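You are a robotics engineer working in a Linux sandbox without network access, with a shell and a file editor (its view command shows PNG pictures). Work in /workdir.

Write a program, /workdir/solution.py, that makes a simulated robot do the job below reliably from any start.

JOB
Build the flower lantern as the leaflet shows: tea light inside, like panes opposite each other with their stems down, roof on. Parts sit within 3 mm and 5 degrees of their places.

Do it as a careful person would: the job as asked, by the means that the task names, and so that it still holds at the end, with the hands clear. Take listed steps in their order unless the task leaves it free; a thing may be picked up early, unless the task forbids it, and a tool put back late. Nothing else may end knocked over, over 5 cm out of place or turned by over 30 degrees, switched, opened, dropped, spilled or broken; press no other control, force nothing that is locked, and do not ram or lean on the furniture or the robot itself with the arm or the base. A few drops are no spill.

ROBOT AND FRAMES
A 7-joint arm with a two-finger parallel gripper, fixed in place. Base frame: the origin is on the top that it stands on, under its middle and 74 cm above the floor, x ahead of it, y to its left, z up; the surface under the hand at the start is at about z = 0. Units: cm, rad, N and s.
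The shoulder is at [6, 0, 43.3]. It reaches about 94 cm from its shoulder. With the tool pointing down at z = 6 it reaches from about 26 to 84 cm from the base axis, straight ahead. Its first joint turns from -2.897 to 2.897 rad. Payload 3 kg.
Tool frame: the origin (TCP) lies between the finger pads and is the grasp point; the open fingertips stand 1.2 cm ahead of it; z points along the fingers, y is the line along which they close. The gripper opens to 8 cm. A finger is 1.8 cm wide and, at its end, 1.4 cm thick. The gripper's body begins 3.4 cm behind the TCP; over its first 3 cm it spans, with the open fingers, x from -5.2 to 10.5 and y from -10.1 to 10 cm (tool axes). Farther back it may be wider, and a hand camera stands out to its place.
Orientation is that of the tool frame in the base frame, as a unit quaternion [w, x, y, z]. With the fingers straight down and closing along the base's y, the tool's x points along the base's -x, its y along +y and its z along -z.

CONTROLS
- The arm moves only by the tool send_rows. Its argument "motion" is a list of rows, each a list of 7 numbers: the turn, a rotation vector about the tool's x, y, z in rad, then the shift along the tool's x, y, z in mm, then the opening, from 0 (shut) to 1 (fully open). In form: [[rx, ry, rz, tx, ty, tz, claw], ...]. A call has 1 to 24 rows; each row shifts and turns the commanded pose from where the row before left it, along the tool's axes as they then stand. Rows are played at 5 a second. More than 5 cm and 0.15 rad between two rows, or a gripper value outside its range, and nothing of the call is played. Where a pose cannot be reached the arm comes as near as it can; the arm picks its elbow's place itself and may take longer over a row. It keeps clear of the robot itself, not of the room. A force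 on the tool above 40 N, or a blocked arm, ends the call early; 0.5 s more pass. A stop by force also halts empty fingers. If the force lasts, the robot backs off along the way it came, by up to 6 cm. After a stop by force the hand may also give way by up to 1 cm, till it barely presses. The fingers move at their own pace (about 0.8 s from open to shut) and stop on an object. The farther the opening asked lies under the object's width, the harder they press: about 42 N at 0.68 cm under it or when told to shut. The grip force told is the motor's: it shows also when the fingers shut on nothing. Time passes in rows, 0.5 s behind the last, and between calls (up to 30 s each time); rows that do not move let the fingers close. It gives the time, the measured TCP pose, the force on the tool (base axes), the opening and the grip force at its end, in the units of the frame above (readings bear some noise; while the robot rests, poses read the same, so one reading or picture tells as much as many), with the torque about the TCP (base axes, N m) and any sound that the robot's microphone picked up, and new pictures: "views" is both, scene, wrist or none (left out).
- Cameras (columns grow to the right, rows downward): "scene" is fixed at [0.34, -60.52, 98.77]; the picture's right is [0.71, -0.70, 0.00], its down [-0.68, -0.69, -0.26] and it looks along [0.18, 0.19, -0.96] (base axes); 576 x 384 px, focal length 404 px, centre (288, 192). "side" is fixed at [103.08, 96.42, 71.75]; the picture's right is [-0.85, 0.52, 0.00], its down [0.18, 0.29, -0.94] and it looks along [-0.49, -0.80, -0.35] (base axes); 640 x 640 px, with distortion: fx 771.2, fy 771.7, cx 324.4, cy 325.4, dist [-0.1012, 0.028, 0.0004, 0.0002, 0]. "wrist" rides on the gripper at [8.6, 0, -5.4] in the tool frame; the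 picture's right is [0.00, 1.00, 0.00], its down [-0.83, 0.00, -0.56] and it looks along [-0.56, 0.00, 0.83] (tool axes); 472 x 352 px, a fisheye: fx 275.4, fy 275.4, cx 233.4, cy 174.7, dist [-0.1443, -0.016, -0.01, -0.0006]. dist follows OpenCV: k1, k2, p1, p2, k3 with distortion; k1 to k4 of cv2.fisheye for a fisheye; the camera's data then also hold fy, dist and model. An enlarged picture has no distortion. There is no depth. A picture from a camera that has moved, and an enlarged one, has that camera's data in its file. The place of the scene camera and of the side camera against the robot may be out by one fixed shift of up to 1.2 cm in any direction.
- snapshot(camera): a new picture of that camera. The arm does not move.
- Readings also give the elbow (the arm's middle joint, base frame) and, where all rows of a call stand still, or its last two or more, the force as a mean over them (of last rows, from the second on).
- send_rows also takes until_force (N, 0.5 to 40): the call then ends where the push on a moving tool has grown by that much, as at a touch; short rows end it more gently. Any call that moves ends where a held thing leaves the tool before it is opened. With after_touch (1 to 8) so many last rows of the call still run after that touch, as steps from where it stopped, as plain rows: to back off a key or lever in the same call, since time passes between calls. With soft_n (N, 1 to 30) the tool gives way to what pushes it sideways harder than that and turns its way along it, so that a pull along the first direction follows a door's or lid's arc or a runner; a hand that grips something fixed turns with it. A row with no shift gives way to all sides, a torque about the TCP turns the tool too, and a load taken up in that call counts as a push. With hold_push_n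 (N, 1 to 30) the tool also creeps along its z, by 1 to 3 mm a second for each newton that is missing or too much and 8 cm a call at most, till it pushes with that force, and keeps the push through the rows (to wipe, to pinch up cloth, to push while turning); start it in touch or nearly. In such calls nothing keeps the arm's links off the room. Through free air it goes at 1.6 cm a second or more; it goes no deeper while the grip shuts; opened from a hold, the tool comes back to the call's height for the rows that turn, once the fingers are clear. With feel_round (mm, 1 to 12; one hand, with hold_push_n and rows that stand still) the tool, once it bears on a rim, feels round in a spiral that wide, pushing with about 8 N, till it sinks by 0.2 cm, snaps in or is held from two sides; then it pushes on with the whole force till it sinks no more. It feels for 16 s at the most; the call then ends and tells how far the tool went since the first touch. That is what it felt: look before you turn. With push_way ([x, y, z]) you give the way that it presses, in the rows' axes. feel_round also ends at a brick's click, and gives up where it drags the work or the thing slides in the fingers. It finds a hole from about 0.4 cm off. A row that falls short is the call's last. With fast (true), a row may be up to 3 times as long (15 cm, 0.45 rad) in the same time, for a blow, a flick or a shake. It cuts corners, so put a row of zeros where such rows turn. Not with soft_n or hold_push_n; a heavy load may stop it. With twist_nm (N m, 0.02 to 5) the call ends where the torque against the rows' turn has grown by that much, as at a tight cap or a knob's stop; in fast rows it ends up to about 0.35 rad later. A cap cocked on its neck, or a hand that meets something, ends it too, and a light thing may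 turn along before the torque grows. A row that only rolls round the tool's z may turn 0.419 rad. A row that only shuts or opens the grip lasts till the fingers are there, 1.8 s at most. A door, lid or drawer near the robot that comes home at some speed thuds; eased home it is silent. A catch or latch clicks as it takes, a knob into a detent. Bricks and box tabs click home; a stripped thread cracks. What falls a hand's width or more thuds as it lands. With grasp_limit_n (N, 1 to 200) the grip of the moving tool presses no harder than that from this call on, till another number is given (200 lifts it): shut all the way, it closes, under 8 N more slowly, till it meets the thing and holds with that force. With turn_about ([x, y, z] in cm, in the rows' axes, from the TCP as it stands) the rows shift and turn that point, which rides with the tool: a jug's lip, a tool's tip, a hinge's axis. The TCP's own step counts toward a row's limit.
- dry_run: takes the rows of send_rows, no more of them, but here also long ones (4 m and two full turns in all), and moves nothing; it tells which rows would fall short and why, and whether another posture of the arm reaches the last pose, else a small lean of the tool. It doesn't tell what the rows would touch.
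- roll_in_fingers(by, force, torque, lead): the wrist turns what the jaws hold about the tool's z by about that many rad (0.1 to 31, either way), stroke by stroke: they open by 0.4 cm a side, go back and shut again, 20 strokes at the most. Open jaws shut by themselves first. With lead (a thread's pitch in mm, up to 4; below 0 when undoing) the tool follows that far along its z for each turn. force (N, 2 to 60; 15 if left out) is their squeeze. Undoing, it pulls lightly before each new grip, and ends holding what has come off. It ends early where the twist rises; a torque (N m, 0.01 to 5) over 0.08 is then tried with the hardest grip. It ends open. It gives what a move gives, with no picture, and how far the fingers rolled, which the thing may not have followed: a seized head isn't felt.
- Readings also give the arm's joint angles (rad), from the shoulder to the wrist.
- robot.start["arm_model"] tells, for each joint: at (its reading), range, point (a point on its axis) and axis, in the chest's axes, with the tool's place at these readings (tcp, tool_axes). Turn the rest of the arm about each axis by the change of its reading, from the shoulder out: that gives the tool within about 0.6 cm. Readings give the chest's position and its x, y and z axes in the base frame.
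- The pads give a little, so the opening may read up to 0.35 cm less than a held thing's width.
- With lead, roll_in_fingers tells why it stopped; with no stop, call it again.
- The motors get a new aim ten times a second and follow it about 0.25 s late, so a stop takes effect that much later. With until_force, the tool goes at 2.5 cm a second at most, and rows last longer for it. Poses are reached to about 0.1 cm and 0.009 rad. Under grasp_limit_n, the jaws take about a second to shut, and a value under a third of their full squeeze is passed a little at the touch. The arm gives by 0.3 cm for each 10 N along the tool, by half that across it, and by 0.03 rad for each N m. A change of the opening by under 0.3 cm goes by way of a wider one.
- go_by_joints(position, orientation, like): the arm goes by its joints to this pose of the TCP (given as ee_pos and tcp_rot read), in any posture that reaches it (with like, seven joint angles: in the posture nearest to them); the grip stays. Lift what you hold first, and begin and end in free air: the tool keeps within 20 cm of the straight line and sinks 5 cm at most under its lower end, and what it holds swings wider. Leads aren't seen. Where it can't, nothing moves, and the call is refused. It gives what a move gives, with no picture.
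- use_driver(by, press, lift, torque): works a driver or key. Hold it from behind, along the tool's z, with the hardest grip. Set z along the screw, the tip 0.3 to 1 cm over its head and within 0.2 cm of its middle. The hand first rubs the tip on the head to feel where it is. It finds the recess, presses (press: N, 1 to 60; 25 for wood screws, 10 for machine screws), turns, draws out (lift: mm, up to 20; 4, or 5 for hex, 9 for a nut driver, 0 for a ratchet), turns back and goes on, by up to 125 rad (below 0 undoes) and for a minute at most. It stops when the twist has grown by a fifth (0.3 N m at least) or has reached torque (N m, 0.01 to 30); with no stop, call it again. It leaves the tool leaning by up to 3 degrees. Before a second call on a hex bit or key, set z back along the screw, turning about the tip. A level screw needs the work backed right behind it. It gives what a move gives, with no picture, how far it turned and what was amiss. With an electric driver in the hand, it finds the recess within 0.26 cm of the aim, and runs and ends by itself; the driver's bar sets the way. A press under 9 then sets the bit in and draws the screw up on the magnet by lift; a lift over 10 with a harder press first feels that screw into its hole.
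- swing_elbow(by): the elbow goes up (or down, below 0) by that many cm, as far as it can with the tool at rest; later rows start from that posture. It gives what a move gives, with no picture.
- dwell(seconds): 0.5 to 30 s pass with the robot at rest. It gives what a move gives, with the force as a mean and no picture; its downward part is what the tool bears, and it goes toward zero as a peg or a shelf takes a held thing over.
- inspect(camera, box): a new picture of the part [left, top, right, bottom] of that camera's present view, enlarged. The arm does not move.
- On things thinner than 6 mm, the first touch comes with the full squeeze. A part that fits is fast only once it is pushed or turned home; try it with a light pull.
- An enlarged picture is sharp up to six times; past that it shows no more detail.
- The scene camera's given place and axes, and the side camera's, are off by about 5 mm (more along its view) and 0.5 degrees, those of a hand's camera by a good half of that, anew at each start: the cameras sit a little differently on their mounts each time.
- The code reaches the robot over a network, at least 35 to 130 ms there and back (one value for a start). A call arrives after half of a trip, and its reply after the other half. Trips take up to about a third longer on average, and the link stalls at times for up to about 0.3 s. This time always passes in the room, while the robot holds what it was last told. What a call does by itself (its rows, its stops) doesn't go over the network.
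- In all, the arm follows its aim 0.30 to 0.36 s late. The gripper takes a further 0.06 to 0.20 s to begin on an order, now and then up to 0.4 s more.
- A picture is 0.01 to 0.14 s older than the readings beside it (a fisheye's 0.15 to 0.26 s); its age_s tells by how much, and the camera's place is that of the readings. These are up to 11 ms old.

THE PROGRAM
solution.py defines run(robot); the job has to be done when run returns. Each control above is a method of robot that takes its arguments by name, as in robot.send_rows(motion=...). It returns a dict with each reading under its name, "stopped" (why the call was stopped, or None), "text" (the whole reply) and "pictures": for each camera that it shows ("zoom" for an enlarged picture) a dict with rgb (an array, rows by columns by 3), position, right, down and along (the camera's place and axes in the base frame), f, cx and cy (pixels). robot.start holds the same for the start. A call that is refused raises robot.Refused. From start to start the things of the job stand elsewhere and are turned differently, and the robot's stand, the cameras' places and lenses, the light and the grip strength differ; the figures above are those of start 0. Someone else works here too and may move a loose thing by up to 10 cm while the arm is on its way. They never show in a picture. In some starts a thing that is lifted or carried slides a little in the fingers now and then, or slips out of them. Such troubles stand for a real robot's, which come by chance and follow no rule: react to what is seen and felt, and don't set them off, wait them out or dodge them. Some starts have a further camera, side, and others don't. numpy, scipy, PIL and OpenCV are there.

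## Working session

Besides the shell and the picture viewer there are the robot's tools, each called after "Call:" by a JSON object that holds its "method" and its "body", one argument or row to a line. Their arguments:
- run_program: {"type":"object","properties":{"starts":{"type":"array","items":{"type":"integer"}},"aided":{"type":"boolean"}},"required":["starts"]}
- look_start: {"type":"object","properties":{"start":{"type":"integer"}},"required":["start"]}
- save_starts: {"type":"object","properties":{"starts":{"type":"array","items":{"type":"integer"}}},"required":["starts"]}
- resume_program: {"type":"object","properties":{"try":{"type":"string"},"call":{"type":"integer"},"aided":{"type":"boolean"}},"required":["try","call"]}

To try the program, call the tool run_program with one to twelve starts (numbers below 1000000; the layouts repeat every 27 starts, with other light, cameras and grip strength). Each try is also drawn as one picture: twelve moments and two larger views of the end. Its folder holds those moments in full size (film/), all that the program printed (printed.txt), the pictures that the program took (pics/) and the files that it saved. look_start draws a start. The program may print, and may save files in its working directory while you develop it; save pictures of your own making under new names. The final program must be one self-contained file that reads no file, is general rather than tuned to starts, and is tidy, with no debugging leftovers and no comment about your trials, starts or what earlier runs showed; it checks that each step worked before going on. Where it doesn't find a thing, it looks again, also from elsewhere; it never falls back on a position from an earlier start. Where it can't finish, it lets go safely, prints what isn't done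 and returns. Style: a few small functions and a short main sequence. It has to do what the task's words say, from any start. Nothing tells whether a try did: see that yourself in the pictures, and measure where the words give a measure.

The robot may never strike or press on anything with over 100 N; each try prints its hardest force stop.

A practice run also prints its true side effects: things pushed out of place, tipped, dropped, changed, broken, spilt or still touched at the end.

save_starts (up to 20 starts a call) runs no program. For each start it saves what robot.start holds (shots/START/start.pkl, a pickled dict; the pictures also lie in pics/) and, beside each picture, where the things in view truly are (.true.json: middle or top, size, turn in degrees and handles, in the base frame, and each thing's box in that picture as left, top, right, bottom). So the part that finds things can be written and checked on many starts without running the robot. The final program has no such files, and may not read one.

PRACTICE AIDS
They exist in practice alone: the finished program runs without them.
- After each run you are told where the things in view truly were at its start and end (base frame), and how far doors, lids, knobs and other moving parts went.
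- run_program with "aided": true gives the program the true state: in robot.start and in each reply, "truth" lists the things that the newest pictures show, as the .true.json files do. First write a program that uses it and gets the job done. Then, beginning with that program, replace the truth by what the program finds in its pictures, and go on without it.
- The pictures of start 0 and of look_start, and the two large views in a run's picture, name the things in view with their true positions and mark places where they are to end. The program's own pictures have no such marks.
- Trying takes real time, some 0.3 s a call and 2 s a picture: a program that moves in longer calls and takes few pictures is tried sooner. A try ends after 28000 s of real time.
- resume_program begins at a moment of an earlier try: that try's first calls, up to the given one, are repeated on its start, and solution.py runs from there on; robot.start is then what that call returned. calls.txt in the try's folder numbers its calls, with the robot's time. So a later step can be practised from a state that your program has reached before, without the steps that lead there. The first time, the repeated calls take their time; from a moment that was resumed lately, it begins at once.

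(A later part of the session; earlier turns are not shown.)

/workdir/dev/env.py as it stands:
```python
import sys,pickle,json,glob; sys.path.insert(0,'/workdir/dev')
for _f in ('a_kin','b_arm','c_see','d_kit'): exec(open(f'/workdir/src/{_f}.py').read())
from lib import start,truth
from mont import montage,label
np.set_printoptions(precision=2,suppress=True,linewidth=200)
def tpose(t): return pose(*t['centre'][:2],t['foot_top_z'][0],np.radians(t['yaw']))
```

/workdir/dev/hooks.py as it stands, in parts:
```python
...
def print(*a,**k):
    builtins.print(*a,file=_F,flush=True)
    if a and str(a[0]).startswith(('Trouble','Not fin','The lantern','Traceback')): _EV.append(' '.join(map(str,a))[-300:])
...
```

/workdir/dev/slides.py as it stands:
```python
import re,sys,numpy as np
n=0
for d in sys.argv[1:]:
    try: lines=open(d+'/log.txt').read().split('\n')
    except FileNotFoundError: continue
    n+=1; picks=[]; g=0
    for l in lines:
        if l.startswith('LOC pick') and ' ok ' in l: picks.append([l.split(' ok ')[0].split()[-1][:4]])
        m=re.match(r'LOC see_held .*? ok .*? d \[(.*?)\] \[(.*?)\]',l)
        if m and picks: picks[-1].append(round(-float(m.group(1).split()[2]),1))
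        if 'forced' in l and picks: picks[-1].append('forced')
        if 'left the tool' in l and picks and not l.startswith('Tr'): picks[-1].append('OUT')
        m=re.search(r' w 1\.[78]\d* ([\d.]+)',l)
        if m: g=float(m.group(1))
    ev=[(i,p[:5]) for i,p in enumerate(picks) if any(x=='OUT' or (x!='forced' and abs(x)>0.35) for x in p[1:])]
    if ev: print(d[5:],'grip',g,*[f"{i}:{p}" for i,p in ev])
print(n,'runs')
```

Call:
{"method": "run_program", "body": {
  "starts": [54006,54008,54009,54015,54021,54022,41503,44510,26012,5019,20,10],
  "aided": true
}}

```text
start 54006: the program ran to its end; ended at 495 s after 309 calls; force stops 0; side effects: none; picture: runs/021_start54006/film.png
truly, at the start (base frame, cm): slate lantern base middle [46.3, -20.7, 1.6], turned 25.0 degrees; battery tea light middle [68.5, -30.0, 1.9], turned -131.0 degrees; grooved post middle [21.5, -12.6, 7.2], turned -5.0 degrees; grooved post middle [22.0, -6.6, 7.2], turned 85.0 degrees; grooved post middle [27.5, -13.2, 7.2], turned 85.0 degrees; grooved post middle [28.0, -7.2, 7.2], turned 175.0 degrees; fern pane middle [67.2, -18.5, 6.1], turned 11.0 degrees; daisy pane middle [66.4, -14.1, 6.1], turned 11.0 degrees; fern pane middle [65.6, -9.8, 6.1], turned 11.0 degrees; daisy pane middle [64.8, -5.5, 6.1], turned 11.0 degrees; lantern roof middle [5.6, -21.5, 2.8], turned 29.0 degrees; post holder middle [24.8, -9.9, 1.5], turned -5.0 degrees; pane holder middle [66.0, -12.0, 1.5], turned 11.0 degrees
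truly, at the end (base frame, cm): slate lantern base middle [46.3, -20.7, 1.6], turned 25.0 degrees; battery tea light middle [46.3, -20.6, 4.5], turned -124.0 degrees; grooved post middle [48.3, -15.1, 7.1], turned -155.0 degrees; grooved post middle [40.7, -18.7, 7.1], turned -65.0 degrees; grooved post middle [51.9, -22.7, 7.1], turned 115.0 degrees; grooved post middle [44.3, -26.3, 7.1], turned 25.0 degrees; fern pane middle [48.2, -24.5, 7.9], turned 25.0 degrees; daisy pane middle [50.1, -18.8, 7.9], turned -65.0 degrees; fern pane middle [44.5, -16.9, 7.9], turned 25.0 degrees; daisy pane middle [42.5, -22.6, 7.9], turned -65.0 degrees; lantern roof middle [46.3, -20.7, 15.1], turned -65.0 degrees; pane holder middle [66.0, -12.0, 1.5], turned 11.0 degrees; post holder middle [24.8, -9.9, 1.5], turned -5.0 degrees; lantern leaflet middle [42.1, 13.1, 13.3], turned -4.0 degrees
The lantern is built.

start 54008: the program ran to its end; ended at 484 s after 324 calls; force stops 0; side effects: none; picture: runs/021_start54008/film.png
truly, at the start (base frame, cm): slate lantern base middle [44.1, -21.0, 1.6], turned -21.0 degrees; battery tea light middle [50.7, -7.8, 1.9], turned 170.0 degrees; grooved post middle [20.2, -18.5, 7.2], turned 17.0 degrees; grooved post middle [18.5, -12.7, 7.2], turned 107.0 degrees; grooved post middle [26.0, -16.8, 7.2], turned 107.0 degrees; grooved post middle [24.3, -11.0, 7.2], turned -163.0 degrees; fern pane middle [62.0, -30.6, 6.1], turned -15.0 degrees; daisy pane middle [63.1, -26.4, 6.1], turned -15.0 degrees; fern pane middle [64.2, -22.1, 6.1], turned -15.0 degrees; daisy pane middle [65.3, -17.9, 6.1], turned -15.0 degrees; lantern roof middle [8.8, -30.0, 2.8], turned -4.0 degrees; pane holder middle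 [63.7, -24.2, 1.5], turned -15.0 degrees; post holder middle [22.3, -14.7, 1.5], turned 17.0 degrees; lantern leaflet middle [39.3, 10.2, 13.3], turned -3.0 degrees
truly, at the end (base frame, cm): slate lantern base middle [44.1, -20.9, 1.6], turned -21.0 degrees; battery tea light middle [44.1, -20.9, 4.5], turned 137.0 degrees; grooved post middle [41.8, -15.5, 7.1], turned -112.0 degrees; grooved post middle [38.7, -23.3, 7.1], turned -21.0 degrees; grooved post middle [46.5, -26.4, 7.1], turned 69.0 degrees; grooved post middle [49.6, -18.6, 7.1], turned 159.0 degrees; fern pane middle [42.6, -24.9, 7.9], turned -21.0 degrees; daisy pane middle [48.0, -22.6, 7.9], turned 68.0 degrees; fern pane middle [45.6, -17.0, 7.9], turned -22.0 degrees; daisy pane middle [40.2, -19.3, 7.9], turned -111.0 degrees; lantern roof middle [44.2, -20.9, 15.1], turned 158.0 degrees; pane holder middle [63.7, -24.2, 1.5], turned -14.0 degrees; post holder middle [22.3, -14.7, 1.5], turned 17.0 degrees; lantern leaflet middle [39.3, 10.2, 13.3], turned -3.0 degrees
The lantern is built.

start 54009: the program ran to its end; ended at 458 s after 305 calls; force stops 0; side effects: none; picture: runs/021_start54009/film.png
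truly, at the start (base frame, cm): slate lantern base middle [44.6, -35.7, 1.6], turned -166.0 degrees; battery tea light middle [36.8, -6.0, 1.9], turned -24.0 degrees; grooved post middle [18.5, -16.8, 7.2], turned -3.0 degrees; grooved post middle [18.8, -10.8, 7.2], turned 87.0 degrees; grooved post middle [24.5, -17.1, 7.2], turned 87.0 degrees; grooved post middle [24.8, -11.1, 7.2], turned 177.0 degrees; fern pane middle [59.6, -18.2, 6.1], turned 8.0 degrees; daisy pane middle [59.1, -13.9, 6.1], turned 8.0 degrees; fern pane middle [58.5, -9.5, 6.1], turned 8.0 degrees; daisy pane middle [57.9, -5.2, 6.1], turned 8.0 degrees; lantern roof middle [5.8, -24.0, 2.8], turned -4.0 degrees; lantern leaflet middle [38.8, 9.8, 13.3], turned 0.0 degrees; pane holder middle [58.8, -11.7, 1.5], turned 8.0 degrees; post holder middle [21.7, -13.9, 1.5], turned -3.0 degrees
truly, at the end (base frame, cm): slate lantern base middle [44.6, -35.7, 1.6], turned -166.0 degrees; battery tea light middle [44.6, -35.6, 4.5], turned -134.0 degrees; grooved post middle [49.8, -38.7, 7.1], turned 104.0 degrees; grooved post middle [47.7, -30.6, 7.1], turned -166.0 degrees; grooved post middle [41.6, -40.8, 7.1], turned 14.0 degrees; grooved post middle [39.6, -32.6, 7.1], turned -76.0 degrees; fern pane middle [45.7, -39.8, 7.9], turned 14.0 degrees; daisy pane middle [48.8, -34.7, 7.9], turned -76.0 degrees; fern pane middle [43.6, -31.6, 7.9], turned 14.0 degrees; daisy pane middle [40.5, -36.7, 7.9], turned -76.0 degrees; lantern roof middle [44.6, -35.7, 15.1], turned -166.0 degrees; pane holder middle [58.8, -11.7, 1.5], turned 8.0 degrees; post holder middle [21.7, -13.9, 1.5], turned -3.0 degrees
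The lantern is built.

start 54015: the program ran to its end; ended at 477 s after 314 calls; force stops 0; side effects: none; picture: runs/021_start54015/film.png
truly, at the start (base frame, cm): slate lantern base middle [36.5, -26.3, 1.6], turned -133.0 degrees; battery tea light middle [52.4, -19.0, 1.9], turned -130.0 degrees; grooved post middle [14.9, -21.1, 7.2], turned -9.0 degrees; grooved post middle [15.9, -15.2, 7.2], turned 81.0 degrees; grooved post middle [20.8, -22.0, 7.2], turned 81.0 degrees; grooved post middle [21.8, -16.1, 7.2], turned 171.0 degrees; fern pane middle [49.4, -42.5, 6.1], turned -48.0 degrees; daisy pane middle [52.6, -39.5, 6.1], turned -48.0 degrees; fern pane middle [55.9, -36.6, 6.1], turned -48.0 degrees; daisy pane middle [59.2, -33.6, 6.1], turned -48.0 degrees; lantern roof middle [26.5, 0.3, 2.8], turned -24.0 degrees; post holder middle [18.4, -18.6, 1.5], turned -9.0 degrees
truly, at the end (base frame, cm): slate lantern base middle [36.5, -26.3, 1.6], turned -133.0 degrees; battery tea light middle [36.5, -26.3, 4.5], turned -150.0 degrees; grooved post middle [36.3, -20.3, 7.1], turned -133.0 degrees; grooved post middle [30.6, -26.5, 7.1], turned -43.0 degrees; grooved post middle [36.8, -32.2, 7.1], turned 47.0 degrees; grooved post middle [42.5, -26.0, 7.1], turned 137.0 degrees; fern pane middle [39.5, -23.2, 7.9], turned -43.0 degrees; daisy pane middle [33.4, -23.4, 7.9], turned -133.0 degrees; fern pane middle [33.7, -29.4, 7.9], turned -43.0 degrees; daisy pane middle [39.6, -29.2, 7.9], turned -133.0 degrees; lantern roof middle [36.6, -26.3, 15.1], turned 47.0 degrees; post holder middle [18.4, -18.6, 1.5], turned -9.0 degrees; pane holder middle [54.3, -38.0, 1.5], turned -48.0 degrees; lantern leaflet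 middle [61.9, -4.5, 13.3], turned -45.0 degrees
The lantern is built.

start 54021: the program ran to its end; ended at 498 s after 340 calls; force stops 0; side effects: none; picture: runs/021_start54021/film.png
truly, at the start (base frame, cm): slate lantern base middle [43.8, -15.2, 1.6], turned 69.0 degrees; battery tea light middle [61.5, -34.3, 1.9], turned 151.0 degrees; grooved post middle [18.6, -16.1, 7.2], turned 6.0 degrees; grooved post middle [18.0, -10.1, 7.2], turned 96.0 degrees; grooved post middle [24.6, -15.5, 7.2], turned 96.0 degrees; grooved post middle [24.0, -9.5, 7.2], turned -174.0 degrees; fern pane middle [62.7, -26.8, 6.1], turned -5.0 degrees; daisy pane middle [63.1, -22.4, 6.1], turned -5.0 degrees; fern pane middle [63.5, -18.0, 6.1], turned -5.0 degrees; daisy pane middle [63.9, -13.6, 6.1], turned -5.0 degrees; lantern roof middle [8.9, -29.1, 2.8], turned 28.0 degrees; lantern leaflet middle [44.2, 11.8, 13.3], turned -10.0 degrees
truly, at the end (base frame, cm): slate lantern base middle [43.8, -15.2, 1.6], turned 69.0 degrees; battery tea light middle [43.8, -15.2, 4.5], turned -161.0 degrees; grooved post middle [41.4, -9.7, 7.1], turned -111.0 degrees; grooved post middle [38.4, -17.6, 7.1], turned -21.0 degrees; grooved post middle [46.2, -20.6, 7.1], turned 69.0 degrees; grooved post middle [49.2, -12.8, 7.1], turned 159.0 degrees; fern pane middle [42.3, -19.1, 7.9], turned -21.0 degrees; daisy pane middle [47.7, -16.6, 7.9], turned 69.0 degrees; fern pane middle [45.3, -11.2, 7.9], turned -21.0 degrees; daisy pane middle [39.9, -13.6, 7.9], turned 69.0 degrees; lantern roof middle [43.8, -15.2, 15.1], turned 159.0 degrees; lantern leaflet middle [44.2, 11.8, 13.3], turned -10.0 degrees; pane holder middle [63.3, -20.2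, 1.5], turned -5.0 degrees; post holder middle [21.3, -12.8, 1.5], turned 6.0 degrees
The lantern is built.

start 54022: the program ran to its end; ended at 453 s after 295 calls; force stops 0; side effects: none; picture: runs/021_start54022/film.png
truly, at the start (base frame, cm): slate lantern base middle [39.6, -25.2, 1.6], turned -98.0 degrees; battery tea light middle [52.5, -40.3, 1.9], turned -127.0 degrees; grooved post middle [19.1, -21.8, 7.2], turned -1.0 degrees; grooved post middle [19.2, -15.8, 7.2], turned 89.0 degrees; grooved post middle [25.1, -21.9, 7.2], turned 89.0 degrees; grooved post middle [25.2, -15.9, 7.2], turned 179.0 degrees; fern pane middle [60.7, -19.0, 6.1], turned -25.0 degrees; daisy pane middle [62.5, -15.0, 6.1], turned -25.0 degrees; fern pane middle [64.4, -11.1, 6.1], turned -25.0 degrees; daisy pane middle [66.2, -7.1, 6.1], turned -25.0 degrees; lantern roof middle [6.5, -27.7, 2.8], turned -36.0 degrees; post holder middle [22.2, -18.9, 1.5], turned -1.0 degrees; pane holder middle [63.5, -13.0, 1.5], turned -25.0 degrees; lantern leaflet middle [37.0, 10.2, 13.3], turned 1.0 degrees
truly, at the end (base frame, cm): slate lantern base middle [39.6, -25.2, 1.6], turned -98.0 degrees; battery tea light middle [39.7, -25.2, 4.5], turned -117.0 degrees; grooved post middle [44.4, -21.6, 7.1], turned 173.0 degrees; grooved post middle [36.0, -20.5, 7.1], turned -97.0 degrees; grooved post middle [43.3, -29.9, 7.1], turned 82.0 degrees; grooved post middle [35.0, -28.8, 7.1], turned -7.0 degrees; fern pane middle [40.2, -21.1, 7.9], turned -7.0 degrees; daisy pane middle [35.5, -24.7, 7.9], turned -97.0 degrees; fern pane middle [39.2, -29.4, 7.9], turned -7.0 degrees; daisy pane middle [43.9, -25.8, 7.9], turned -97.0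 degrees; lantern roof middle [39.6, -25.1, 15.1], turned 83.0 degrees; post holder middle [22.2, -18.9, 1.5], turned -1.0 degrees; pane holder middle [63.5, -13.0, 1.5], turned -25.0 degrees; lantern leaflet middle [37.0, 10.2, 13.3], turned 1.0 degrees
The lantern is built.

start 41503: the program ran to its end; ended at 503 s after 347 calls; force stops 0; side effects: none; picture: runs/021_start41503/film.png
truly, at the start (base frame, cm): slate lantern base middle [42.6, -29.6, 1.6], turned -67.0 degrees; battery tea light middle [83.4, -34.6, 1.9], turned -19.0 degrees; grooved post middle [22.0, -22.1, 7.2], turned -6.0 degrees; grooved post middle [22.6, -16.1, 7.2], turned 84.0 degrees; grooved post middle [27.9, -22.7, 7.2], turned 84.0 degrees; grooved post middle [28.6, -16.8, 7.2], turned 174.0 degrees; fern pane middle [66.1, -23.7, 6.1], turned -8.0 degrees; daisy pane middle [66.7, -19.4, 6.1], turned -8.0 degrees; fern pane middle [67.3, -15.0, 6.1], turned -8.0 degrees; daisy pane middle [68.0, -10.7, 6.1], turned -8.0 degrees; lantern roof middle [9.4, -24.3, 2.8], turned 4.0 degrees; post holder middle [25.3, -19.4, 1.5], turned -6.0 degrees
truly, at the end (base frame, cm): slate lantern base middle [42.6, -29.6, 1.6], turned -67.0 degrees; battery tea light middle [42.5, -29.6, 4.5], turned 73.0 degrees; grooved post middle [44.8, -24.1, 7.1], turned -157.0 degrees; grooved post middle [37.1, -27.3, 7.1], turned -67.0 degrees; grooved post middle [48.1, -31.8, 7.1], turned 113.0 degrees; grooved post middle [40.3, -35.1, 7.1], turned 23.0 degrees; fern pane middle [44.2, -33.5, 7.9], turned 23.0 degrees; daisy pane middle [46.5, -28.0, 7.9], turned -67.0 degrees; fern pane middle [41.0, -25.7, 7.9], turned -157.0 degrees; daisy pane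 middle [38.8, -31.2, 7.9], turned -67.0 degrees; lantern roof middle [42.5, -29.6, 15.1], turned -157.0 degrees; post holder middle [25.3, -19.4, 1.5], turned -6.0 degrees; pane holder middle [67.0, -17.2, 1.5], turned -8.0 degrees; lantern leaflet middle [39.6, 9.6, 13.3], turned 9.0 degrees
The lantern is built.

start 44510: the program ran to its end; ended at 488 s after 324 calls; force stops 0; side effects: none; picture: runs/021_start44510/film.png
truly, at the start (base frame, cm): slate lantern base middle [23.5, -44.2, 1.6], turned -17.0 degrees; battery tea light middle [20.9, -80.6, 1.9], turned 48.0 degrees; grooved post middle [14.4, -22.4, 7.2], turned -102.0 degrees; grooved post middle [20.3, -23.6, 7.2], turned -12.0 degrees; grooved post middle [13.2, -28.3, 7.2], turned -12.0 degrees; grooved post middle [19.1, -29.5, 7.2], turned 78.0 degrees; fern pane middle [7.1, -62.6, 6.1], turned -94.0 degrees; daisy pane middle [11.5, -62.9, 6.1], turned -94.0 degrees; fern pane middle [15.9, -63.2, 6.1], turned -94.0 degrees; daisy pane middle [20.2, -63.5, 6.1], turned -94.0 degrees; lantern roof middle [24.8, -10.8, 2.8], turned -81.0 degrees; lantern leaflet middle [53.6, -46.0, 13.3], turned -98.0 degrees; post holder middle [16.7, -25.9, 1.5], turned -102.0 degrees; pane holder middle [13.7, -63.1, 1.5], turned -94.0 degrees
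truly, at the end (base frame, cm): slate lantern base middle [23.5, -44.2, 1.6], turned -17.0 degrees; battery tea light middle [23.6, -44.2, 4.5], turned 139.0 degrees; grooved post middle [20.8, -39.0, 7.1], turned -107.0 degrees; grooved post middle [18.3, -47.0, 7.1], turned -17.0 degrees; grooved post middle [28.8, -41.4, 7.1], turned 164.0 degrees; grooved post middle [26.3, -49.4, 7.1], turned 74.0 degrees; fern pane middle [24.8, -40.2, 7.9], turned -16.0 degrees; daisy pane middle [19.5, -43.0, 7.9], turned -107.0 degrees; fern pane middle [22.4, -48.2, 7.9], turned -16.0 degrees; daisy pane middle [27.5, -45.4, 7.9], turned -107.0 degrees; lantern roof middle [23.5, -44.2, 15.1], turned -16.0 degrees; post holder middle [16.7, -25.9, 1.5], turned -102.0 degrees; pane holder middle [13.8, -63.1, 1.5], turned -93.0 degrees; lantern leaflet middle [53.6, -46.0, 13.3], turned -98.0 degrees
The lantern is built.

start 26012: the program ran to its end; ended at 454 s after 287 calls; force stops 0; side effects: none; picture: runs/021_start26012/film.png
truly, at the start (base frame, cm): slate lantern base middle [42.9, -5.6, 1.6], turned 91.0 degrees; battery tea light middle [59.6, -14.3, 1.9], turned 38.0 degrees; grooved post middle [26.1, -19.8, 7.2], turned 30.0 degrees; grooved post middle [23.2, -14.6, 7.2], turned 120.0 degrees; grooved post middle [31.3, -16.9, 7.2], turned 120.0 degrees; grooved post middle [28.4, -11.7, 7.2], turned -150.0 degrees; fern pane middle [64.7, 6.6, 6.1], turned 34.0 degrees; daisy pane middle [62.2, 10.3, 6.1], turned 34.0 degrees; fern pane middle [59.8, 13.9, 6.1], turned 34.0 degrees; daisy pane middle [57.3, 17.6, 6.1], turned 34.0 degrees; lantern roof middle [16.9, -31.3, 2.8], turned 73.0 degrees; lantern leaflet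 middle [35.9, 22.9, 13.3], turned 34.0 degrees; pane holder middle [61.0, 12.1, 1.5], turned 34.0 degrees
truly, at the end (base frame, cm): slate lantern base middle [42.9, -5.6, 1.6], turned 91.0 degrees; battery tea light middle [42.8, -5.6, 4.5], turned 1.0 degrees; grooved post middle [47.1, -9.8, 7.1], turned 92.0 degrees; grooved post middle [38.6, -1.5, 7.1], turned -88.0 degrees; grooved post middle [47.0, -1.4, 7.1], turned -179.0 degrees; grooved post middle [38.7, -9.9, 7.1], turned 1.0 degrees; fern pane middle [43.0, -9.9, 7.9], turned 1.0 degrees; daisy pane middle [47.0, -5.6, 7.9], turned -89.0 degrees; fern pane middle [42.7, -1.5, 7.9], turned 1.0 degrees; daisy pane middle [38.7, -5.8, 7.9], turned 91.0 degrees; lantern roof middle [42.9, -5.6, 15.1], turned -89.0 degrees; post holder middle [27.2, -15.8, 1.5], turned 30.0 degrees; lantern leaflet middle [35.9, 22.9, 13.3], turned 34.0 degrees; pane holder middle [61.0, 12.1, 1.5], turned 34.0 degrees
The lantern is built.

start 5019: the program ran to its end; ended at 536 s after 389 calls; force stops 0; side effects: none; picture: runs/021_start5019/film.png
truly, at the start (base frame, cm): slate lantern base middle [40.5, -16.0, 1.6], turned -131.0 degrees; battery tea light middle [52.2, -28.4, 1.9], turned 4.0 degrees; grooved post middle [28.7, 1.0, 7.2], turned -35.0 degrees; grooved post middle [32.1, 5.9, 7.2], turned 55.0 degrees; grooved post middle [33.6, -2.5, 7.2], turned 55.0 degrees; grooved post middle [37.0, 2.4, 7.2], turned 145.0 degrees; fern pane middle [57.9, -35.8, 6.1], turned -49.0 degrees; daisy pane middle [61.3, -33.0, 6.1], turned -49.0 degrees; fern pane middle [64.6, -30.1, 6.1], turned -49.0 degrees; daisy pane middle [67.9, -27.2, 6.1], turned -49.0 degrees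; lantern roof middle [26.3, 20.0, 2.8], turned -42.0 degrees; lantern leaflet middle [67.0, 0.7, 13.3], turned -48.0 degrees; post holder middle [32.9, 1.7, 1.5], turned -35.0 degrees
truly, at the end (base frame, cm): slate lantern base middle [40.5, -16.0, 1.6], turned -131.0 degrees; battery tea light middle [40.6, -16.0, 4.5], turned 0.0 degrees; grooved post middle [34.6, -16.4, 7.1], turned -41.0 degrees; grooved post middle [40.9, -22.0, 7.1], turned 49.0 degrees; grooved post middle [40.2, -10.1, 7.1], turned -130.0 degrees; grooved post middle [46.5, -15.6, 7.1], turned 139.0 degrees; fern pane middle [43.3, -12.8, 7.9], turned -41.0 degrees; daisy pane middle [37.3, -13.3, 7.9], turned -131.0 degrees; fern pane middle [37.8, -19.2, 7.9], turned -41.0 degrees; daisy pane middle [43.7, -18.9, 7.9], turned -131.0 degrees; lantern roof middle [40.5, -16.0, 15.1], turned -41.0 degrees; post holder middle [32.9, 1.7, 1.5], turned -35.0 degrees; lantern leaflet middle [67.0, 0.7, 13.3], turned -48.0 degrees; pane holder middle [63.0, -31.4, 1.5], turned -49.0 degrees
Trouble: the tea light isn't where it was
The lantern is built.

start 20: the program ran to its end; ended at 517 s after 352 calls; force stops 0; side effects: none; picture: runs/021_start20/film.png
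truly, at the start (base frame, cm): slate lantern base middle [42.7, -22.2, 1.6], turned 174.0 degrees; battery tea light middle [85.1, -15.5, 1.9], turned -13.0 degrees; grooved post middle [23.1, -23.5, 7.2], turned -3.0 degrees; grooved post middle [23.5, -17.5, 7.2], turned 87.0 degrees; grooved post middle [29.1, -23.9, 7.2], turned 87.0 degrees; grooved post middle [29.5, -17.9, 7.2], turned 177.0 degrees; fern pane middle [57.0, -33.5, 6.1], turned -4.0 degrees; daisy pane middle [57.3, -29.2, 6.1], turned -4.0 degrees; fern pane middle [57.6, -24.8, 6.1], turned -4.0 degrees; daisy pane middle [58.0, -20.4, 6.1], turned -4.0 degrees; lantern roof middle [11.0, -23.8, 2.8], turned 13.0 degrees; lantern leaflet middle [42.0, 9.9, 13.3], turned 13.0 degrees
truly, at the end (base frame, cm): slate lantern base middle [42.7, -22.2, 1.6], turned 174.0 degrees; battery tea light middle [42.7, -22.2, 4.5], turned 30.0 degrees; grooved post middle [47.4, -18.4, 7.1], turned 174.0 degrees; grooved post middle [38.1, -25.9, 7.1], turned -6.0 degrees; grooved post middle [46.5, -26.8, 7.1], turned 84.0 degrees; grooved post middle [39.0, -17.5, 7.1], turned -96.0 degrees; fern pane middle [42.3, -26.4, 7.9], turned -6.0 degrees; daisy pane middle [47.0, -22.7, 7.9], turned -96.0 degrees; fern pane middle [43.1, -18.0, 7.9], turned -6.0 degrees; daisy pane middle [38.6, -21.7, 7.9], turned -96.0 degrees; lantern roof middle [42.7, -22.2, 15.1], turned 174.0 degrees; pane holder middle [57.5, -27.0, 1.5], turned -4.0 degrees; post holder middle [26.3, -20.7, 1.5], turned -3.0 degrees; lantern leaflet middle [42.0, 9.9, 13.3], turned 13.0 degrees
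The lantern is built.

start 10: the program ran to its end; ended at 458 s after 345 calls; force stops 0; side effects: none; picture: runs/021_start10/film.png
truly, at the start (base frame, cm): slate lantern base middle [9.8, -28.1, 1.6], turned 4.0 degrees; battery tea light middle [27.9, -27.6, 1.9], turned 74.0 degrees; grooved post middle [24.2, -8.5, 7.2], turned -86.0 degrees; grooved post middle [30.1, -8.1, 7.2], turned 4.0 degrees; grooved post middle [24.6, -14.5, 7.2], turned 4.0 degrees; grooved post middle [30.6, -14.1, 7.2], turned 94.0 degrees; fern pane middle [20.1, -42.6, 6.1], turned -123.0 degrees; daisy pane middle [23.8, -45.0, 6.1], turned -123.0 degrees; fern pane middle [27.5, -47.4, 6.1], turned -123.0 degrees; daisy pane middle [31.1, -49.8, 6.1], turned -123.0 degrees; lantern roof middle [26.3, 11.6, 2.8], turned -70.0 degrees; pane holder middle [25.6, -46.2, 1.5], turned -123.0 degrees
truly, at the end (base frame, cm): slate lantern base middle [9.8, -28.1, 1.6], turned 4.0 degrees; battery tea light middle [9.9, -28.1, 4.5], turned 89.0 degrees; grooved post middle [14.2, -32.0, 7.1], turned 94.0 degrees; grooved post middle [13.7, -23.6, 7.1], turned -176.0 degrees; grooved post middle [5.3, -24.1, 7.1], turned -87.0 degrees; grooved post middle [5.9, -32.5, 7.1], turned 3.0 degrees; fern pane middle [20.1, -42.6, 6.1], turned -123.0 degrees; daisy pane middle [23.8, -45.0, 6.1], turned -123.0 degrees; fern pane middle [27.7, -47.5, 6.1], turned -123.0 degrees; daisy pane middle [31.1, -49.8, 6.1], turned -123.0 degrees; lantern roof middle [26.3, 11.6, 2.8], turned -70.0 degrees; pane holder middle [25.6, -46.2, 1.5], turned -123.0 degrees; lantern leaflet middle [52.1, -26.4, 13.3], turned -87.0 degrees
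Trouble: the fern pane slid in the fingers and was set back
Trouble: the fern pane can't be gripped so that it can be set in
Trouble: the fern pane can't be gripped so that it can be set in
Trouble: the fern pane can't be gripped so that it can be set in
Trouble: the fern pane can't be gripped so that it can be set in
Trouble: the fern pane can't be gripped so that it can be set in
Trouble: the fern pane can't be gripped so that it can be set in
Trouble: the fern pane can't be gripped so that it can be set in
Not finished, as the fern pane isn't in its place. Still to set in: fern pane, fern pane, daisy pane, daisy pane, roof
```

```bash
cd /workdir && grep -n -v '^   ' runs/021_start10/log.txt | sed -n '/PLAN_GRIP fern/,$p' | head -60 | cut -c1-230; grep PLAN_GRIP runs/021_start10/log.txt
```

```text
263:PLAN_GRIP fern pane h 8.5 lean 0.00 q [-0.72  0.53 -0.37  2.28  0.48  0.41 -2.47]
268:LOC clasp fern pane ok 0.85 pic [49] f473 [ 27.5 -47.3   6. ] d [ 0.09 -0.01  0.  ] [0.    0.    0.008] ERR [ 0.01  0.07 -0.05] yaw -0.2 tilt 0
273:LOC see_held fern pane ok 0.89 pic [50] f316 [ 27.6 -47.4   9.3] d [-0.02 -0.02 -1.11] [-0.002  0.009 -0.002] ERR [ 0.07  0.03 -0.06] yaw -0.3 tilt 0
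281:LOWER True fern pane [ 0.03 -0.03 -0.03] yaw -0.1 up [0.001 0.   ]
284:Trouble: the fern pane slid in the fingers and was set back
289:LOC confirm leaflet ok 0.91 pic [51] f275 [ 52.1 -26.3  13.6] d [-0.02  0.06  0.39] [0.    0.    0.003] ERR [0.01 0.08 0.34] yaw -0.5 tilt 0
290:COLOUR_MATCH leaflet 0.24 0.91 ERR [0.01 0.08 0.34] yaw -0.5 tilt 0
291:LOC confirm leaflet ok 0.88 pic [52] f110 [ 52.1 -26.5  13.7] d [ 0.15 -0.02  0.02] [0.    0.    0.008] ERR [-0.01 -0.06  0.36] yaw -0.1 tilt 0
292:LOC confirm base ok 0.83 pic [51] f275 [  9.7 -28.1   1.6] d [-0.12 -0.05  0.  ] [ 0.     0.    -0.005] ERR [-0.09 -0.04 -0.05] yaw -0.5 tilt 0
293:COLOUR_MATCH base 0.69 0.83 ERR [-0.09 -0.04 -0.05] yaw -0.5 tilt 0
294:LOC confirm base ok 0.90 pic [53] f464 [  9.7 -28.1   1.6] d [-0.01  0.07  0.07] [0.    0.    0.001] ERR [-0.11  0.03  0.02] yaw -0.4 tilt 0
295:LOC confirm pane rack ok 0.82 pic [51] f275 [ 25.5 -46.3   1.4] d [-0.15  0.01 -0.05] [0.    0.    0.009] 
296:COLOUR_MATCH pane rack 0.74 0.82 
297:LOC confirm pane rack ok 0.87 pic [54] f800 [ 25.5 -46.2   1.6] d [0.07 0.04 0.17] [ 0.     0.    -0.004] 
298:LOC confirm post holder ok 0.91 pic [51] f275 [ 27.4 -11.4   1.4] d [-0.02 -0.11 -0.06] [ 0.     0.    -0.002] ERR [-0.05 -0.09 -0.06] yaw -0.1 tilt 0
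299:COLOUR_MATCH post holder 0.54 0.91 ERR [-0.05 -0.09 -0.06] yaw -0.1 tilt 0
300:LOC confirm post holder ok 0.95 pic [55] f960 [ 27.3 -11.3   1.4] d [-0.06  0.1  -0.02] [0.    0.    0.001] ERR [-0.11  0.   -0.08] yaw -0.0 tilt 0
301:LOC confirm roof NO 0.39 pic [51] f275 [22.   8.5  2.8] d [-0. -0.  0.] [ 0.  0. -0.] ERR [-4.3 -3.1  0. ] yaw 20.1 tilt 0
302:LOC confirm roof NO 0.35 pic [51] f275 [-17.  -38.5   2.8] d [0. 0. 0.] [0. 0. 0.] ERR [-43.3 -50.1   0. ] yaw -20.0 tilt 0
305:LOC confirm leaflet ok 0.87 pic [56] f275 [ 52.2 -26.6  13.4] d [0.1  0.14 0.16] [ 0.     0.    -0.006] ERR [ 0.14 -0.16  0.11] yaw -0.4 tilt 0
306:COLOUR_MATCH leaflet 0.04 0.87 ERR [ 0.14 -0.16  0.11] yaw -0.4 tilt 0
307:LOC confirm roof NO 0.40 pic [56] f275 [74.   1.5  2.8] d [0. 0. 0.] [0. 0. 0.] ERR [ 47.7 -10.1   0. ] yaw -8.5 tilt 0
308:LOC confirm roof NO 0.35 pic [56] f275 [98.5  6.5  2.8] d [0. 0. 0.] [ 0.  0. -0.] ERR [72.2 -5.1  0. ] yaw -8.5 tilt 0
309:LOC confirm roof NO 0.32 pic [56] f275 [79.   2.5  2.8] d [ 0. -0.  0.] [0. 0. 0.] ERR [52.7 -9.1  0. ] yaw -8.5 tilt 0
310:LOC confirm roof NO 0.39 pic [56] f275 [ 98.5 -12.    2.8] d [-0.  0.  0.] [ 0.  0. -0.] ERR [ 72.2 -23.6   0. ] yaw 43.0 tilt 0
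313:LOC confirm leaflet ok 0.59 pic [57] f275 [ 52.1 -28.2  13.3] d [ 1.76 -0.05  0.06] [ 0.    0.   -0.01] ERR [ 0.04 -1.82  0.01] yaw -0.6 tilt 0
314:COLOUR_MATCH leaflet 0.11 0.59 ERR [ 0.04 -1.82  0.01] yaw -0.6 tilt 0
315:LOC confirm leaflet ok 0.66 pic [58] f483 [ 52.1 -27.9  13.6] d [-0.34 -0.01  0.31] [0.    0.    0.001] ERR [ 0.01 -1.49  0.32] yaw -0.6 tilt 0
316:LOC confirm roof ok 0.79 pic [57] f275 [26.3 11.6  2.8] d [ 0.07 -0.02 -0.05] [ 0.     0.    -0.003] ERR [-0.04 -0.02 -0.05] yaw 0.1 tilt 0
317:COLOUR_MATCH roof 0.31 0.79 ERR [-0.04 -0.02 -0.05] yaw 0.1 tilt 0
318:LOC confirm roof ok 0.82 pic [59] f750 [26.1 11.6  2.5] d [-0.1   0.06 -0.26] [ 0.     0.    -0.006] ERR [-0.16 -0.   -0.31] yaw -0.2 tilt 0
319:SURVEY missing []
323:LOC take_stock pane rack ok 0.87 pic [60] f515 [ 25.6 -46.2   1.5] d [ 0.06 -0.03  0.  ] [ 0.     0.    -0.004] ERR [-0.    0.01 -0.  ] yaw -0.2 tilt 0
324:LOC take_stock fern pane ok 0.95 pic [60] f515 [ 31.1 -49.8   6. ] d [ 0.01  0.01 -0.  ] [-0.001 -0.001 -0.002] ERR [ 0.01  0.01 -0.05] yaw -0.4 tilt 0
325:READ_FLOWER True daisy pane [ 31.1 -49.8   6. ]
326:LOC take_stock fern pane ok 0.95 pic [60] f515 [ 27.6 -47.5   6. ] d [0.01 0.13 0.  ] [ 0.065  0.002 -0.008] ERR [-0.08  0.01 -0.06] yaw -0.7 tilt 3
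327:READ_FLOWER True fern pane [ 27.6 -47.5   6. ]
328:LOC take_stock fern pane ok 0.83 pic [60] f515 [ 23.8 -45.    6. ] d [-0.01 -0.02 -0.  ] [-0.001  0.001 -0.006] ERR [-0.03  0.   -0.05] yaw -0.6 tilt 0
329:READ_FLOWER True daisy pane [ 23.8 -45.    6. ]
330:LOC take_stock fern pane ok 0.89 pic [60] f515 [ 20.  -42.6   6. ] d [-0.05  0.   -0.  ] [-0.005 -0.    -0.004] ERR [-0.07  0.   -0.05] yaw -0.5 tilt 0
331:READ_FLOWER True fern pane [ 20.  -42.6   6. ]
332:Trouble: the fern pane can't be gripped so that it can be set in
337:LOC confirm leaflet ok 0.87 pic [61] f275 [ 52.1 -26.6  13.5] d [-1.24  0.08  0.28] [0.    0.    0.005] ERR [ 0.04 -0.25  0.23] yaw -0.3 tilt 0
338:COLOUR_MATCH leaflet 0.01 0.87 ERR [ 0.04 -0.25  0.23] yaw -0.3 tilt 0
339:LOC confirm base ok 0.86 pic [61] f275 [  9.7 -28.2   1.5] d [-0.04 -0.1  -0.01] [0.    0.    0.001] ERR [-0.14 -0.08 -0.06] yaw -0.4 tilt 0
340:COLOUR_MATCH base 0.71 0.86 ERR [-0.14 -0.08 -0.06] yaw -0.4 tilt 0
341:LOC confirm base ok 0.94 pic [62] f402 [  9.7 -28.1   1.6] d [0.03 0.07 0.04] [0.    0.    0.001] ERR [-0.12 -0.01 -0.02] yaw -0.3 tilt 0
342:LOC confirm pane rack ok 0.84 pic [61] f275 [ 25.5 -46.3   1.4] d [-0.15 -0.02 -0.07] [0.    0.    0.008] 
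343:COLOUR_MATCH pane rack 0.75 0.84 
344:LOC confirm pane rack ok 0.83 pic [63] f784 [ 25.5 -46.2   1.6] d [0.07 0.04 0.18] [ 0.     0.    -0.004] 
345:LOC confirm post holder ok 0.80 pic [61] f275 [ 27.4 -11.5   1.5] d [ 0.07 -0.17  0.01] [0.    0.    0.001] ERR [-0.03 -0.17  0.01] yaw 0.0 tilt 0
346:COLOUR_MATCH post holder 0.56 0.80 ERR [-0.03 -0.17  0.01] yaw 0.0 tilt 0
347:LOC confirm post holder ok 0.81 pic [64] f1003 [ 27.3 -11.3   1.4] d [-0.08  0.14 -0.09] [0. 0. 0.] ERR [-0.13 -0.03 -0.07] yaw 0.0 tilt 0
348:LOC confirm roof NO 0.36 pic [61] f275 [84.  -2.5  2.8] d [ 0. -0.  0.] [0. 0. 0.] ERR [ 57.7 -14.1   0. ] yaw -35.5 tilt 0
349:LOC confirm roof NO 0.33 pic [61] f275 [21.5  8.5  2.8] d [-0.  0.  0.] [ 0.  0. -0.] ERR [-4.8 -3.1  0. ] yaw 20.1 tilt 0
350:LOC confirm roof NO 0.35 pic [61] f275 [89.  -2.   2.8] d [0. 0. 0.] [ 0.  0. -0.] ERR [ 62.7 -13.6   0. ] yaw -24.1 tilt 0
353:LOC confirm leaflet ok 0.86 pic [65] f275 [ 52.2 -26.6  13.5] d [-1.26  0.16  0.21] [0.    0.    0.004] ERR [ 0.12 -0.22  0.16] yaw -0.4 tilt 0
354:COLOUR_MATCH leaflet 0.04 0.86 ERR [ 0.12 -0.22  0.16] yaw -0.4 tilt 0
355:LOC confirm leaflet ok 0.86 pic [66] f275 [ 52.2 -26.6  13.5] d [-0.01 -0.01  0.04] [0. 0. 0.] ERR [ 0.11 -0.21  0.2 ] yaw -0.4 tilt 0
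356:LOC confirm roof NO 0.30 pic [65] f275 [73.5  2.5  2.8] d [0. 0. 0.] [ 0.  0. -0.] ERR [47.2 -9.1  0. ] yaw -14.3 tilt 0
PLAN_GRIP tea light h 1.9 lean 0.00 q [-1.19  0.58  0.03  2.56 -1.4   0.02 -1.39]
PLAN_GRIP post h 10.2 lean 0.17 q [-1.04  0.25  0.21  2.7  -2.42 -0.13 -1.63]
PLAN_GRIP post h 10.2 lean 0.00 q [ 0.03  0.29 -0.52  2.66 -2.57 -0.27 -1.09]
PLAN_GRIP post h 10.2 lean 0.00 q [-0.27  0.26 -0.58  2.73 -2.51 -0.24  0.05]
PLAN_GRIP post h 10.2 lean 0.00 q [-0.17  0.19 -0.46  2.82 -2.62 -0.17 -1.21]
PLAN_GRIP fern pane h 8.5 lean 0.00 q [-0.72  0.53 -0.37  2.28  0.48  0.41 -2.47]
```

```bash
cd /workdir && python3 dev/slides.py runs/021_*; python3 dev/sum.py runs/021_* | cut -c1-200; cat dev/dry.py
```

```text
12 runs
FALSE+ 021_start10 confirm leaflet 0.66 pic 58 [ 0.01 -1.49  0.32] -0.6
FALSE+ 021_start10 confirm leaflet 0.66 pic 76 [-0.01 -1.43  0.4 ] -0.6
miss 021_start10 confirm leaflet 0.48 pic 113 f 275
FALSE+ 021_start41503 confirm leaflet 0.51 pic 8 [-10.49  -1.29   0.21] 0.1
FALSE+ 021_start41503 confirm tea light 0.87 pic 9 [-1.02  0.24  0.21] 1.2
FALSE+ 021_start41503 confirm leaflet 0.51 pic 14 [-10.07  -1.4   -0.14] -0.1
miss 021_start54021 confirm tea light 0.41 pic 12 f 275
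at_home pane good 44 [0.59 0.68 0.68] 0.8 | bad 0 [] | maxerr 0.24
at_home post good 48 [0.9  0.92 0.92] 0.96 | bad 0 [] | maxerr 0.16
at_home roof good 11 [0.81 0.84 0.84] 0.88 | bad 0 [] | maxerr 0.19
at_home tea light good 12 [0.81 0.85 0.86] 0.89 | bad 0 [] | maxerr 0.25
clasp pane good 45 [0.63 0.68 0.74] 0.87 | bad 0 [] | maxerr 0.15
clasp post good 48 [0.89 0.91 0.91] 0.96 | bad 0 [] | maxerr 0.16
clasp roof good 11 [0.76 0.76 0.77] 0.81 | bad 0 [] | maxerr 0.14
clasp tea light good 12 [0.81 0.86 0.88] 0.91 | bad 1 [0.12] | maxerr 0.16
confirm base good 32 [0.82 0.86 0.89] 0.94 | bad 0 [] | maxerr 0.91
confirm leaflet good 27 [0.68 0.69 0.7 ] 0.84 | bad 4 [0.66 0.66 0.51] | maxerr 10.57
confirm pane rack good 11 [0.8  0.82 0.84] 0.9 | bad 0 [] | maxerr 0.77
confirm post holder good 18 [0.68 0.77 0.78] 0.845 | bad 0 [] | maxerr 0.65
confirm roof good 27 [0.66 0.68 0.69] 0.82 | bad 0 [] | maxerr 0.79
confirm tea light good 22 [0.74 0.77 0.84] 0.92 | bad 4 [0.87 0.33 0.31] | maxerr 1.07
confirmW base good 26 [0.83 0.83 0.84] 0.965 | bad 4 [0.34 0.22 0.12] | maxerr 0.78
confirmW leaflet good 42 [0.48 0.64 0.64] 0.825 | bad 11 [0.98 0.59 0.56] | maxerr 10.49
confirmW pane rack good 11 [0.7  0.72 0.74] 0.79 | bad 7 [0.32 0.31 0.31] | maxerr 0.50
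confirmW post holder good 18 [0.62 0.63 0.68] 0.735 | bad 13 [0.51 0.48 0.44] | maxerr 0.57
confirmW roof good 27 [0.75 0.76 0.77] 0.79 | bad 117 [0.51 0.49 0.46] | maxerr 0.58
confirmW tea light good 24 [0.41 0.63 0.69] 0.83 | bad 53 [0.86 0.71 0.63] | maxerr 105.67
put base good 138 [0.73 0.75 0.77] 0.88 | bad 0 [] | maxerr 0.16
see_held pane good 93 [0.61 0.67 0.73] 0.86 | bad 0 [] | maxerr 0.35
see_held post good 107 [0.77 0.86 0.86] 0.96 | bad 0 [] | maxerr 0.17
see_held roof good 22 [0.56 0.63 0.77] 0.88 | bad 0 [] | maxerr 0.17
see_held tea light good 32 [0.59 0.66 0.66] 0.75 | bad 0 [] | maxerr 0.25
take_stock pane good 80 [0.67 0.69 0.69] 0.86 | bad 0 [] | maxerr 0.16
take_stock pane rack good 20 [0.75 0.78 0.79] 0.865 | bad 0 [] | maxerr 0.10
take_stock post good 53 [0.64 0.74 0.76] 0.9 | bad 0 [] | maxerr 0.19
take_stock post holder good 13 [0.8  0.8  0.83] 0.89 | bad 0 [] | maxerr 0.15
import os; os.environ['OMP_NUM_THREADS']=os.environ['OPENBLAS_NUM_THREADS']='1'
exec(open('/workdir/dev/env.py').read())
for f in ('e_bench','f_job'): exec(open(f'/workdir/src/{f}.py').read())
import time, multiprocessing as mp
N={'base':BASE,'light':LIGHT,'grooved':POST,'fern':FERN,'daisy':DAISY,'roof':ROOF,'leaflet':LEAFLET,'post holder':HOLDER,'pane holder':RACK}
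KNOWN=pickle.load(open('/workdir/dev/layouts.pkl','rb'))
class FA(Arm):
    def line(s,T,**k):
        o=postures(T)
        if len(o): s.q=o[np.linalg.norm(o-s.q,axis=1).argmin()]
        s.at=s.aim=T; return True
    def rest(s): pass
    def grip(s,o): s.opening=o; s.width=o or s.w; return s.width
    def travel(s,goal,boxes,riders):
        t=time.time()
        try: p=joint_path(s.q,goal,boxes,riders,s.rng); s.log.append((path_length([s.q]+p),time.time()-t,len(p),max(gaps(between(a,b),boxes,riders)[0].max() for a,b in zip([s.q]+p,p))))
        except Trouble: s.fail.append((s.tag,s.q,goal,boxes,riders))
        s.q=goal; s.at=s.aim=tool_at(goal)
class B(Builder):
    def picture(s,*a): return None
    def locate(s,*a,**k): return 1
    def search(s,*a): return np.eye(4)
    def see_held(s): s.held.place=s.arm.at@s.in_hand
    def lower(s,T,d): s.arm.line(T@inv(s.in_hand)); return True
    def at_home(s,*a): return True
def one(a):
    i,seed=a; rng=np.random.default_rng(seed)
    class R: start=start(i)
    b=B(R); b.arm.__class__=FA; arm=b.arm; arm.log=[]; arm.fail=[]; arm.rng=rng
    th=[Thing(next(k for n,k in N.items() if n in t['name']),tpose(t)) for t in KNOWN[i]]
    get=lambda *k:[t for t in th if t.kind in k]
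    b.base,b.leaflet,b.holder,b.rack=(get(k)[0] for k in (BASE,LEAFLET,HOLDER,RACK)); b.holder.parts=get(POST); b.rack.parts=get(FERN,DAISY)
    b.found=get(BASE,LEAFLET,HOLDER,RACK,ROOF,LIGHT); b.calibrated=True
    for t in b.found: t.move(pose(*rng.normal(0,0.1,2)))
    arm.tag='view'; arm.line(moved(arm.at,z=12)); first=rng.uniform(-3,3)
    for k in range(3): b.view_from(b.base.middle(),26,first+k*2.1+np.array([0,.35,-.35]),boxes=b.boxes()+[LOW])
    for st in (b.holder,b.rack):
        yaws=np.pi/6*np.array([2,3,4,8,9,10])+yaw_of(st.place)
        for k in range(2):
            b.view_from(st.middle()+6*UP,28,yaws,boxes=b.boxes()+[LOW]); yaws=[y for y in yaws if abs(wrap(y-yaw_of(arm.at)))>1]
    so=list(SOCKETS)
    for n,(kind,seats) in enumerate([(LIGHT,[RING])]+[(POST,so)]*4+[(FERN,[GROOVES[0]]),(FERN,[GROOVES[2]]),(DAISY,[GROOVES[1]]),(DAISY,[GROOVES[3]]),(ROOF,[TOP])]):
        targets=[(s,T) for s in seats for T in s.poses]; arm.w=kind.width; arm.tag=f'pick{n}'
        try:
            b.pick(max(b.loose(kind),key=lambda t:np.linalg.norm(t.middle()-SHOULDER)),targets); arm.tag=f'put{n}'; seats.remove(b.put(targets))
        except Trouble as e: print(i,seed,n,e); break
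    return i,np.array(arm.log),arm.fail
if __name__=='__main__':
    res=mp.Pool(int(os.cpu_count())).map(one,[(i,s) for i in range(27) for s in range(int(sys.argv[1]))],1)
    fails=[(i,*f) for i,_,F in res for f in F]; pickle.dump(fails,open('/workdir/dev/fails.pkl','wb'))
    L=np.vstack([r[1] for r in res]); print('fails',[(f[0],f[1]) for f in fails]); print('len mean %.1f q99 %.1f max %.1f; cpu mean %.2f max %.1f'%(L[:,0].mean(),np.quantile(L[:,0],.99),L[:,0].max(),L[:,1].mean(),L[:,1].max()))
    print('outreach',{i:int(max(r[1][:,3].max() for r in res if r[0]==i)) for i in range(27)})
```

```bash
cd /workdir && grep -h 'confirm leaflet' runs/01[789]_*/log.txt runs/02[01]_*/log.txt | python3 -c "
import sys,re,numpy as np
G={'W':[], 'Z':[]};B={'W':[], 'Z':[]}
for l in sys.stdin:
    m=re.match(r'LOC confirm leaflet (ok|NO) (\S+) pic \[(\d*)\] f(\d+).*?ERR \[(.*?)\] yaw (\S+)',l)
    if not m: continue
    ok,sh,pic,f,e,yaw=m.groups(); e=np.linalg.norm(np.array(e.split(),float)); k='W' if f=='275' else 'Z'
    (G if e<1.2 and abs(float(yaw))<4 else B)[k].append((float(sh),round(e,1)))
for k in 'WZ':
    print(k,'good',len(G[k]),sorted(G[k])[:14]); print(k,'bad',len(B[k]),sorted(B[k])[::-1][:14])
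"; grep -n 'leaflet' runs/021_start41503/log.txt | cut -c1-200 | head -20
```

```text
W good 142 [(0.48, np.float64(0.1)), (0.48, np.float64(0.2)), (0.49, np.float64(0.3)), (0.61, np.float64(0.3)), (0.63, np.float64(0.4)), (0.64, np.float64(0.2)), (0.64, np.float64(0.3)), (0.64, np.float64(0.5)), (0.66, np.float64(0.5)), (0.68, np.float64(0.3)), (0.68, np.float64(0.3)), (0.68, np.float64(0.7)), (0.69, np.float64(0.6)), (0.7, np.float64(0.2))]
W bad 48 [(0.98, np.float64(2.9)), (0.64, np.float64(9.8)), (0.59, np.float64(1.8)), (0.57, np.float64(10.2)), (0.57, np.float64(9.8)), (0.56, np.float64(10.5)), (0.56, np.float64(10.5)), (0.56, np.float64(1.8)), (0.55, np.float64(1.9)), (0.53, np.float64(10.2)), (0.52, np.float64(1.7)), (0.52, np.float64(1.6)), (0.43, np.float64(29.1)), (0.4, np.float64(4.3))]
Z good 105 [(0.63, np.float64(1.1)), (0.64, np.float64(0.3)), (0.68, np.float64(0.4)), (0.68, np.float64(0.5)), (0.69, np.float64(0.2)), (0.69, np.float64(0.4)), (0.7, np.float64(0.2)), (0.7, np.float64(0.6)), (0.7, np.float64(0.6)), (0.7, np.float64(0.7)), (0.7, np.float64(0.7)), (0.72, np.float64(0.2)), (0.72, np.float64(0.2)), (0.72, np.float64(0.3))]
Z bad 8 [(0.66, np.float64(1.5)), (0.66, np.float64(1.5)), (0.62, np.float64(1.4)), (0.58, np.float64(10.4)), (0.53, np.float64(9.9)), (0.52, np.float64(10.6)), (0.51, np.float64(10.6)), (0.51, np.float64(10.2))]
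5:LOC confirm leaflet NO 0.14 pic [0] f275 [ 23.5 -38.5  13.2] d [ 0. -0.  0.] [0. 0. 0.] 
6:LOC confirm leaflet NO 0.17 pic [0] f275 [ 18.  -33.5  13.2] d [0. 0. 0.] [0. 0. 0.] 
7:LOC confirm leaflet NO 0.17 pic [0] f275 [ 36.5 -48.   13.2] d [-0.  0.  0.] [0. 0. 0.] 
27:LOC confirm leaflet NO 0.27 pic [3] f275 [ -3.  -31.5  13.2] d [0. 0. 0.] [0. 0. 0.] 
28:LOC confirm leaflet NO 0.25 pic [3] f275 [ 19.5 -38.5  13.2] d [ 0. -0.  0.] [ 0.  0. -0.] 
42:LOC confirm leaflet NO 0.15 pic [4] f275 [ 24.  -34.   13.2] d [0. 0. 0.] [0. 0. 0.] 
43:LOC confirm leaflet NO 0.12 pic [4] f275 [ 56.  -49.5  13.2] d [0. 0. 0.] [0. 0. 0.] 
44:LOC confirm leaflet NO 0.14 pic [4] f275 [ 29.  -34.   13.2] d [-0.  0.  0.] [0. 0. 0.] 
54:LOC confirm leaflet NO 0.20 pic [6] f275 [  5.5 -47.   13.2] d [-0.  0.  0.] [0. 0. 0.] 
69:LOC confirm leaflet NO 0.31 pic [7] f275 [ 22.  -10.5  13.2] d [0. 0. 0.] [0. 0. 0.] ERR [-17.6  -20.1   -0.05] yaw -111.2 tilt 0
70:LOC confirm leaflet ok 0.56 pic [7] f275 [29.2  8.2 13.4] d [-0.25  0.26  0.16] [ 0.     0.    -0.042] ERR [-10.4   -1.4    0.11] yaw 0.0 tilt 0
71:COLOUR_MATCH leaflet 0.09 0.56 ERR [-10.4   -1.4    0.11] yaw 0.0 tilt 0
72:LOC confirm leaflet ok 0.51 pic [8] f186 [29.1  8.3 13.5] d [-0.07  0.12  0.1 ] [0.    0.    0.001] ERR [-10.49  -1.29   0.21] yaw 0.1 tilt 0
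97:LOC confirm leaflet ok 0.53 pic [13] f275 [29.5  8.2 13.3] d [ 0.4  -0.2   0.06] [ 0.     0.    -0.001] ERR [-10.06  -1.42   0.01] yaw 0.1 tilt 0
98:COLOUR_MATCH leaflet 0.12 0.53 ERR [-10.06  -1.42   0.01] yaw 0.1 tilt 0
99:LOC confirm leaflet ok 0.51 pic [14] f198 [29.5  8.2 13.2] d [-0.01  0.02 -0.15] [ 0.     0.    -0.003] ERR [-10.07  -1.4   -0.14] yaw -0.1 tilt 0
```

```bash
cd /workdir && python3 dev/pic.py pics/a1.png 021_start41503:0 021_start41503:7 021_start41503:8 021_start41503:14 021_start10:57 021_start10:58; cat dev/pic.py
```

```text
"""python3 dev/pic.py out.png run:pic[:nofit] ... : logged pictures with the last fitted outlines"""
exec(open('/workdir/dev/env.py').read())
K={k.name:k for k in (BASE,HOLDER,RACK,LEAFLET,LIGHT,POST,FERN,DAISY,ROOF)}
ims=[];cache={}
for a in sys.argv[2:]:
    r,i,*o=a.split(':'); d=glob.glob(f'/workdir/runs/{r}')[0]
    L=cache.setdefault(d,None) or pickle.load(open(d+'/log.pkl','rb')); cache[d]=L; e=L[int(i)]
    im=np.ascontiguousarray(e['pic']['rgb']).copy()
    if not o:
        for name,before,after,cam,at in e.get('fits',[]):
            v=View(e['pic'],cam); P,_=edges_in_sight(v,[(K[name].shape,after)],[])
            for u in v.project(P)[::2]: cv2.circle(im,tuple(int(x) for x in u),1,(255,0,0),-1)
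    s=480/max(im.shape[:2]); im=cv2.resize(im,None,fx=s,fy=s,interpolation=cv2.INTER_AREA); c=np.zeros((480,480,3),np.uint8); c[:im.shape[0],:im.shape[1]]=im
    cv2.putText(c,a,(4,474),0,0.5,(255,255,0),1); ims.append(c)
n=min(3,len(ims)); ims+=[ims[0]*0]*(-len(ims)%n)
cv2.imwrite(sys.argv[1],np.vstack([np.hstack(ims[i:i+n]) for i in range(0,len(ims),n)])[...,::-1])
```

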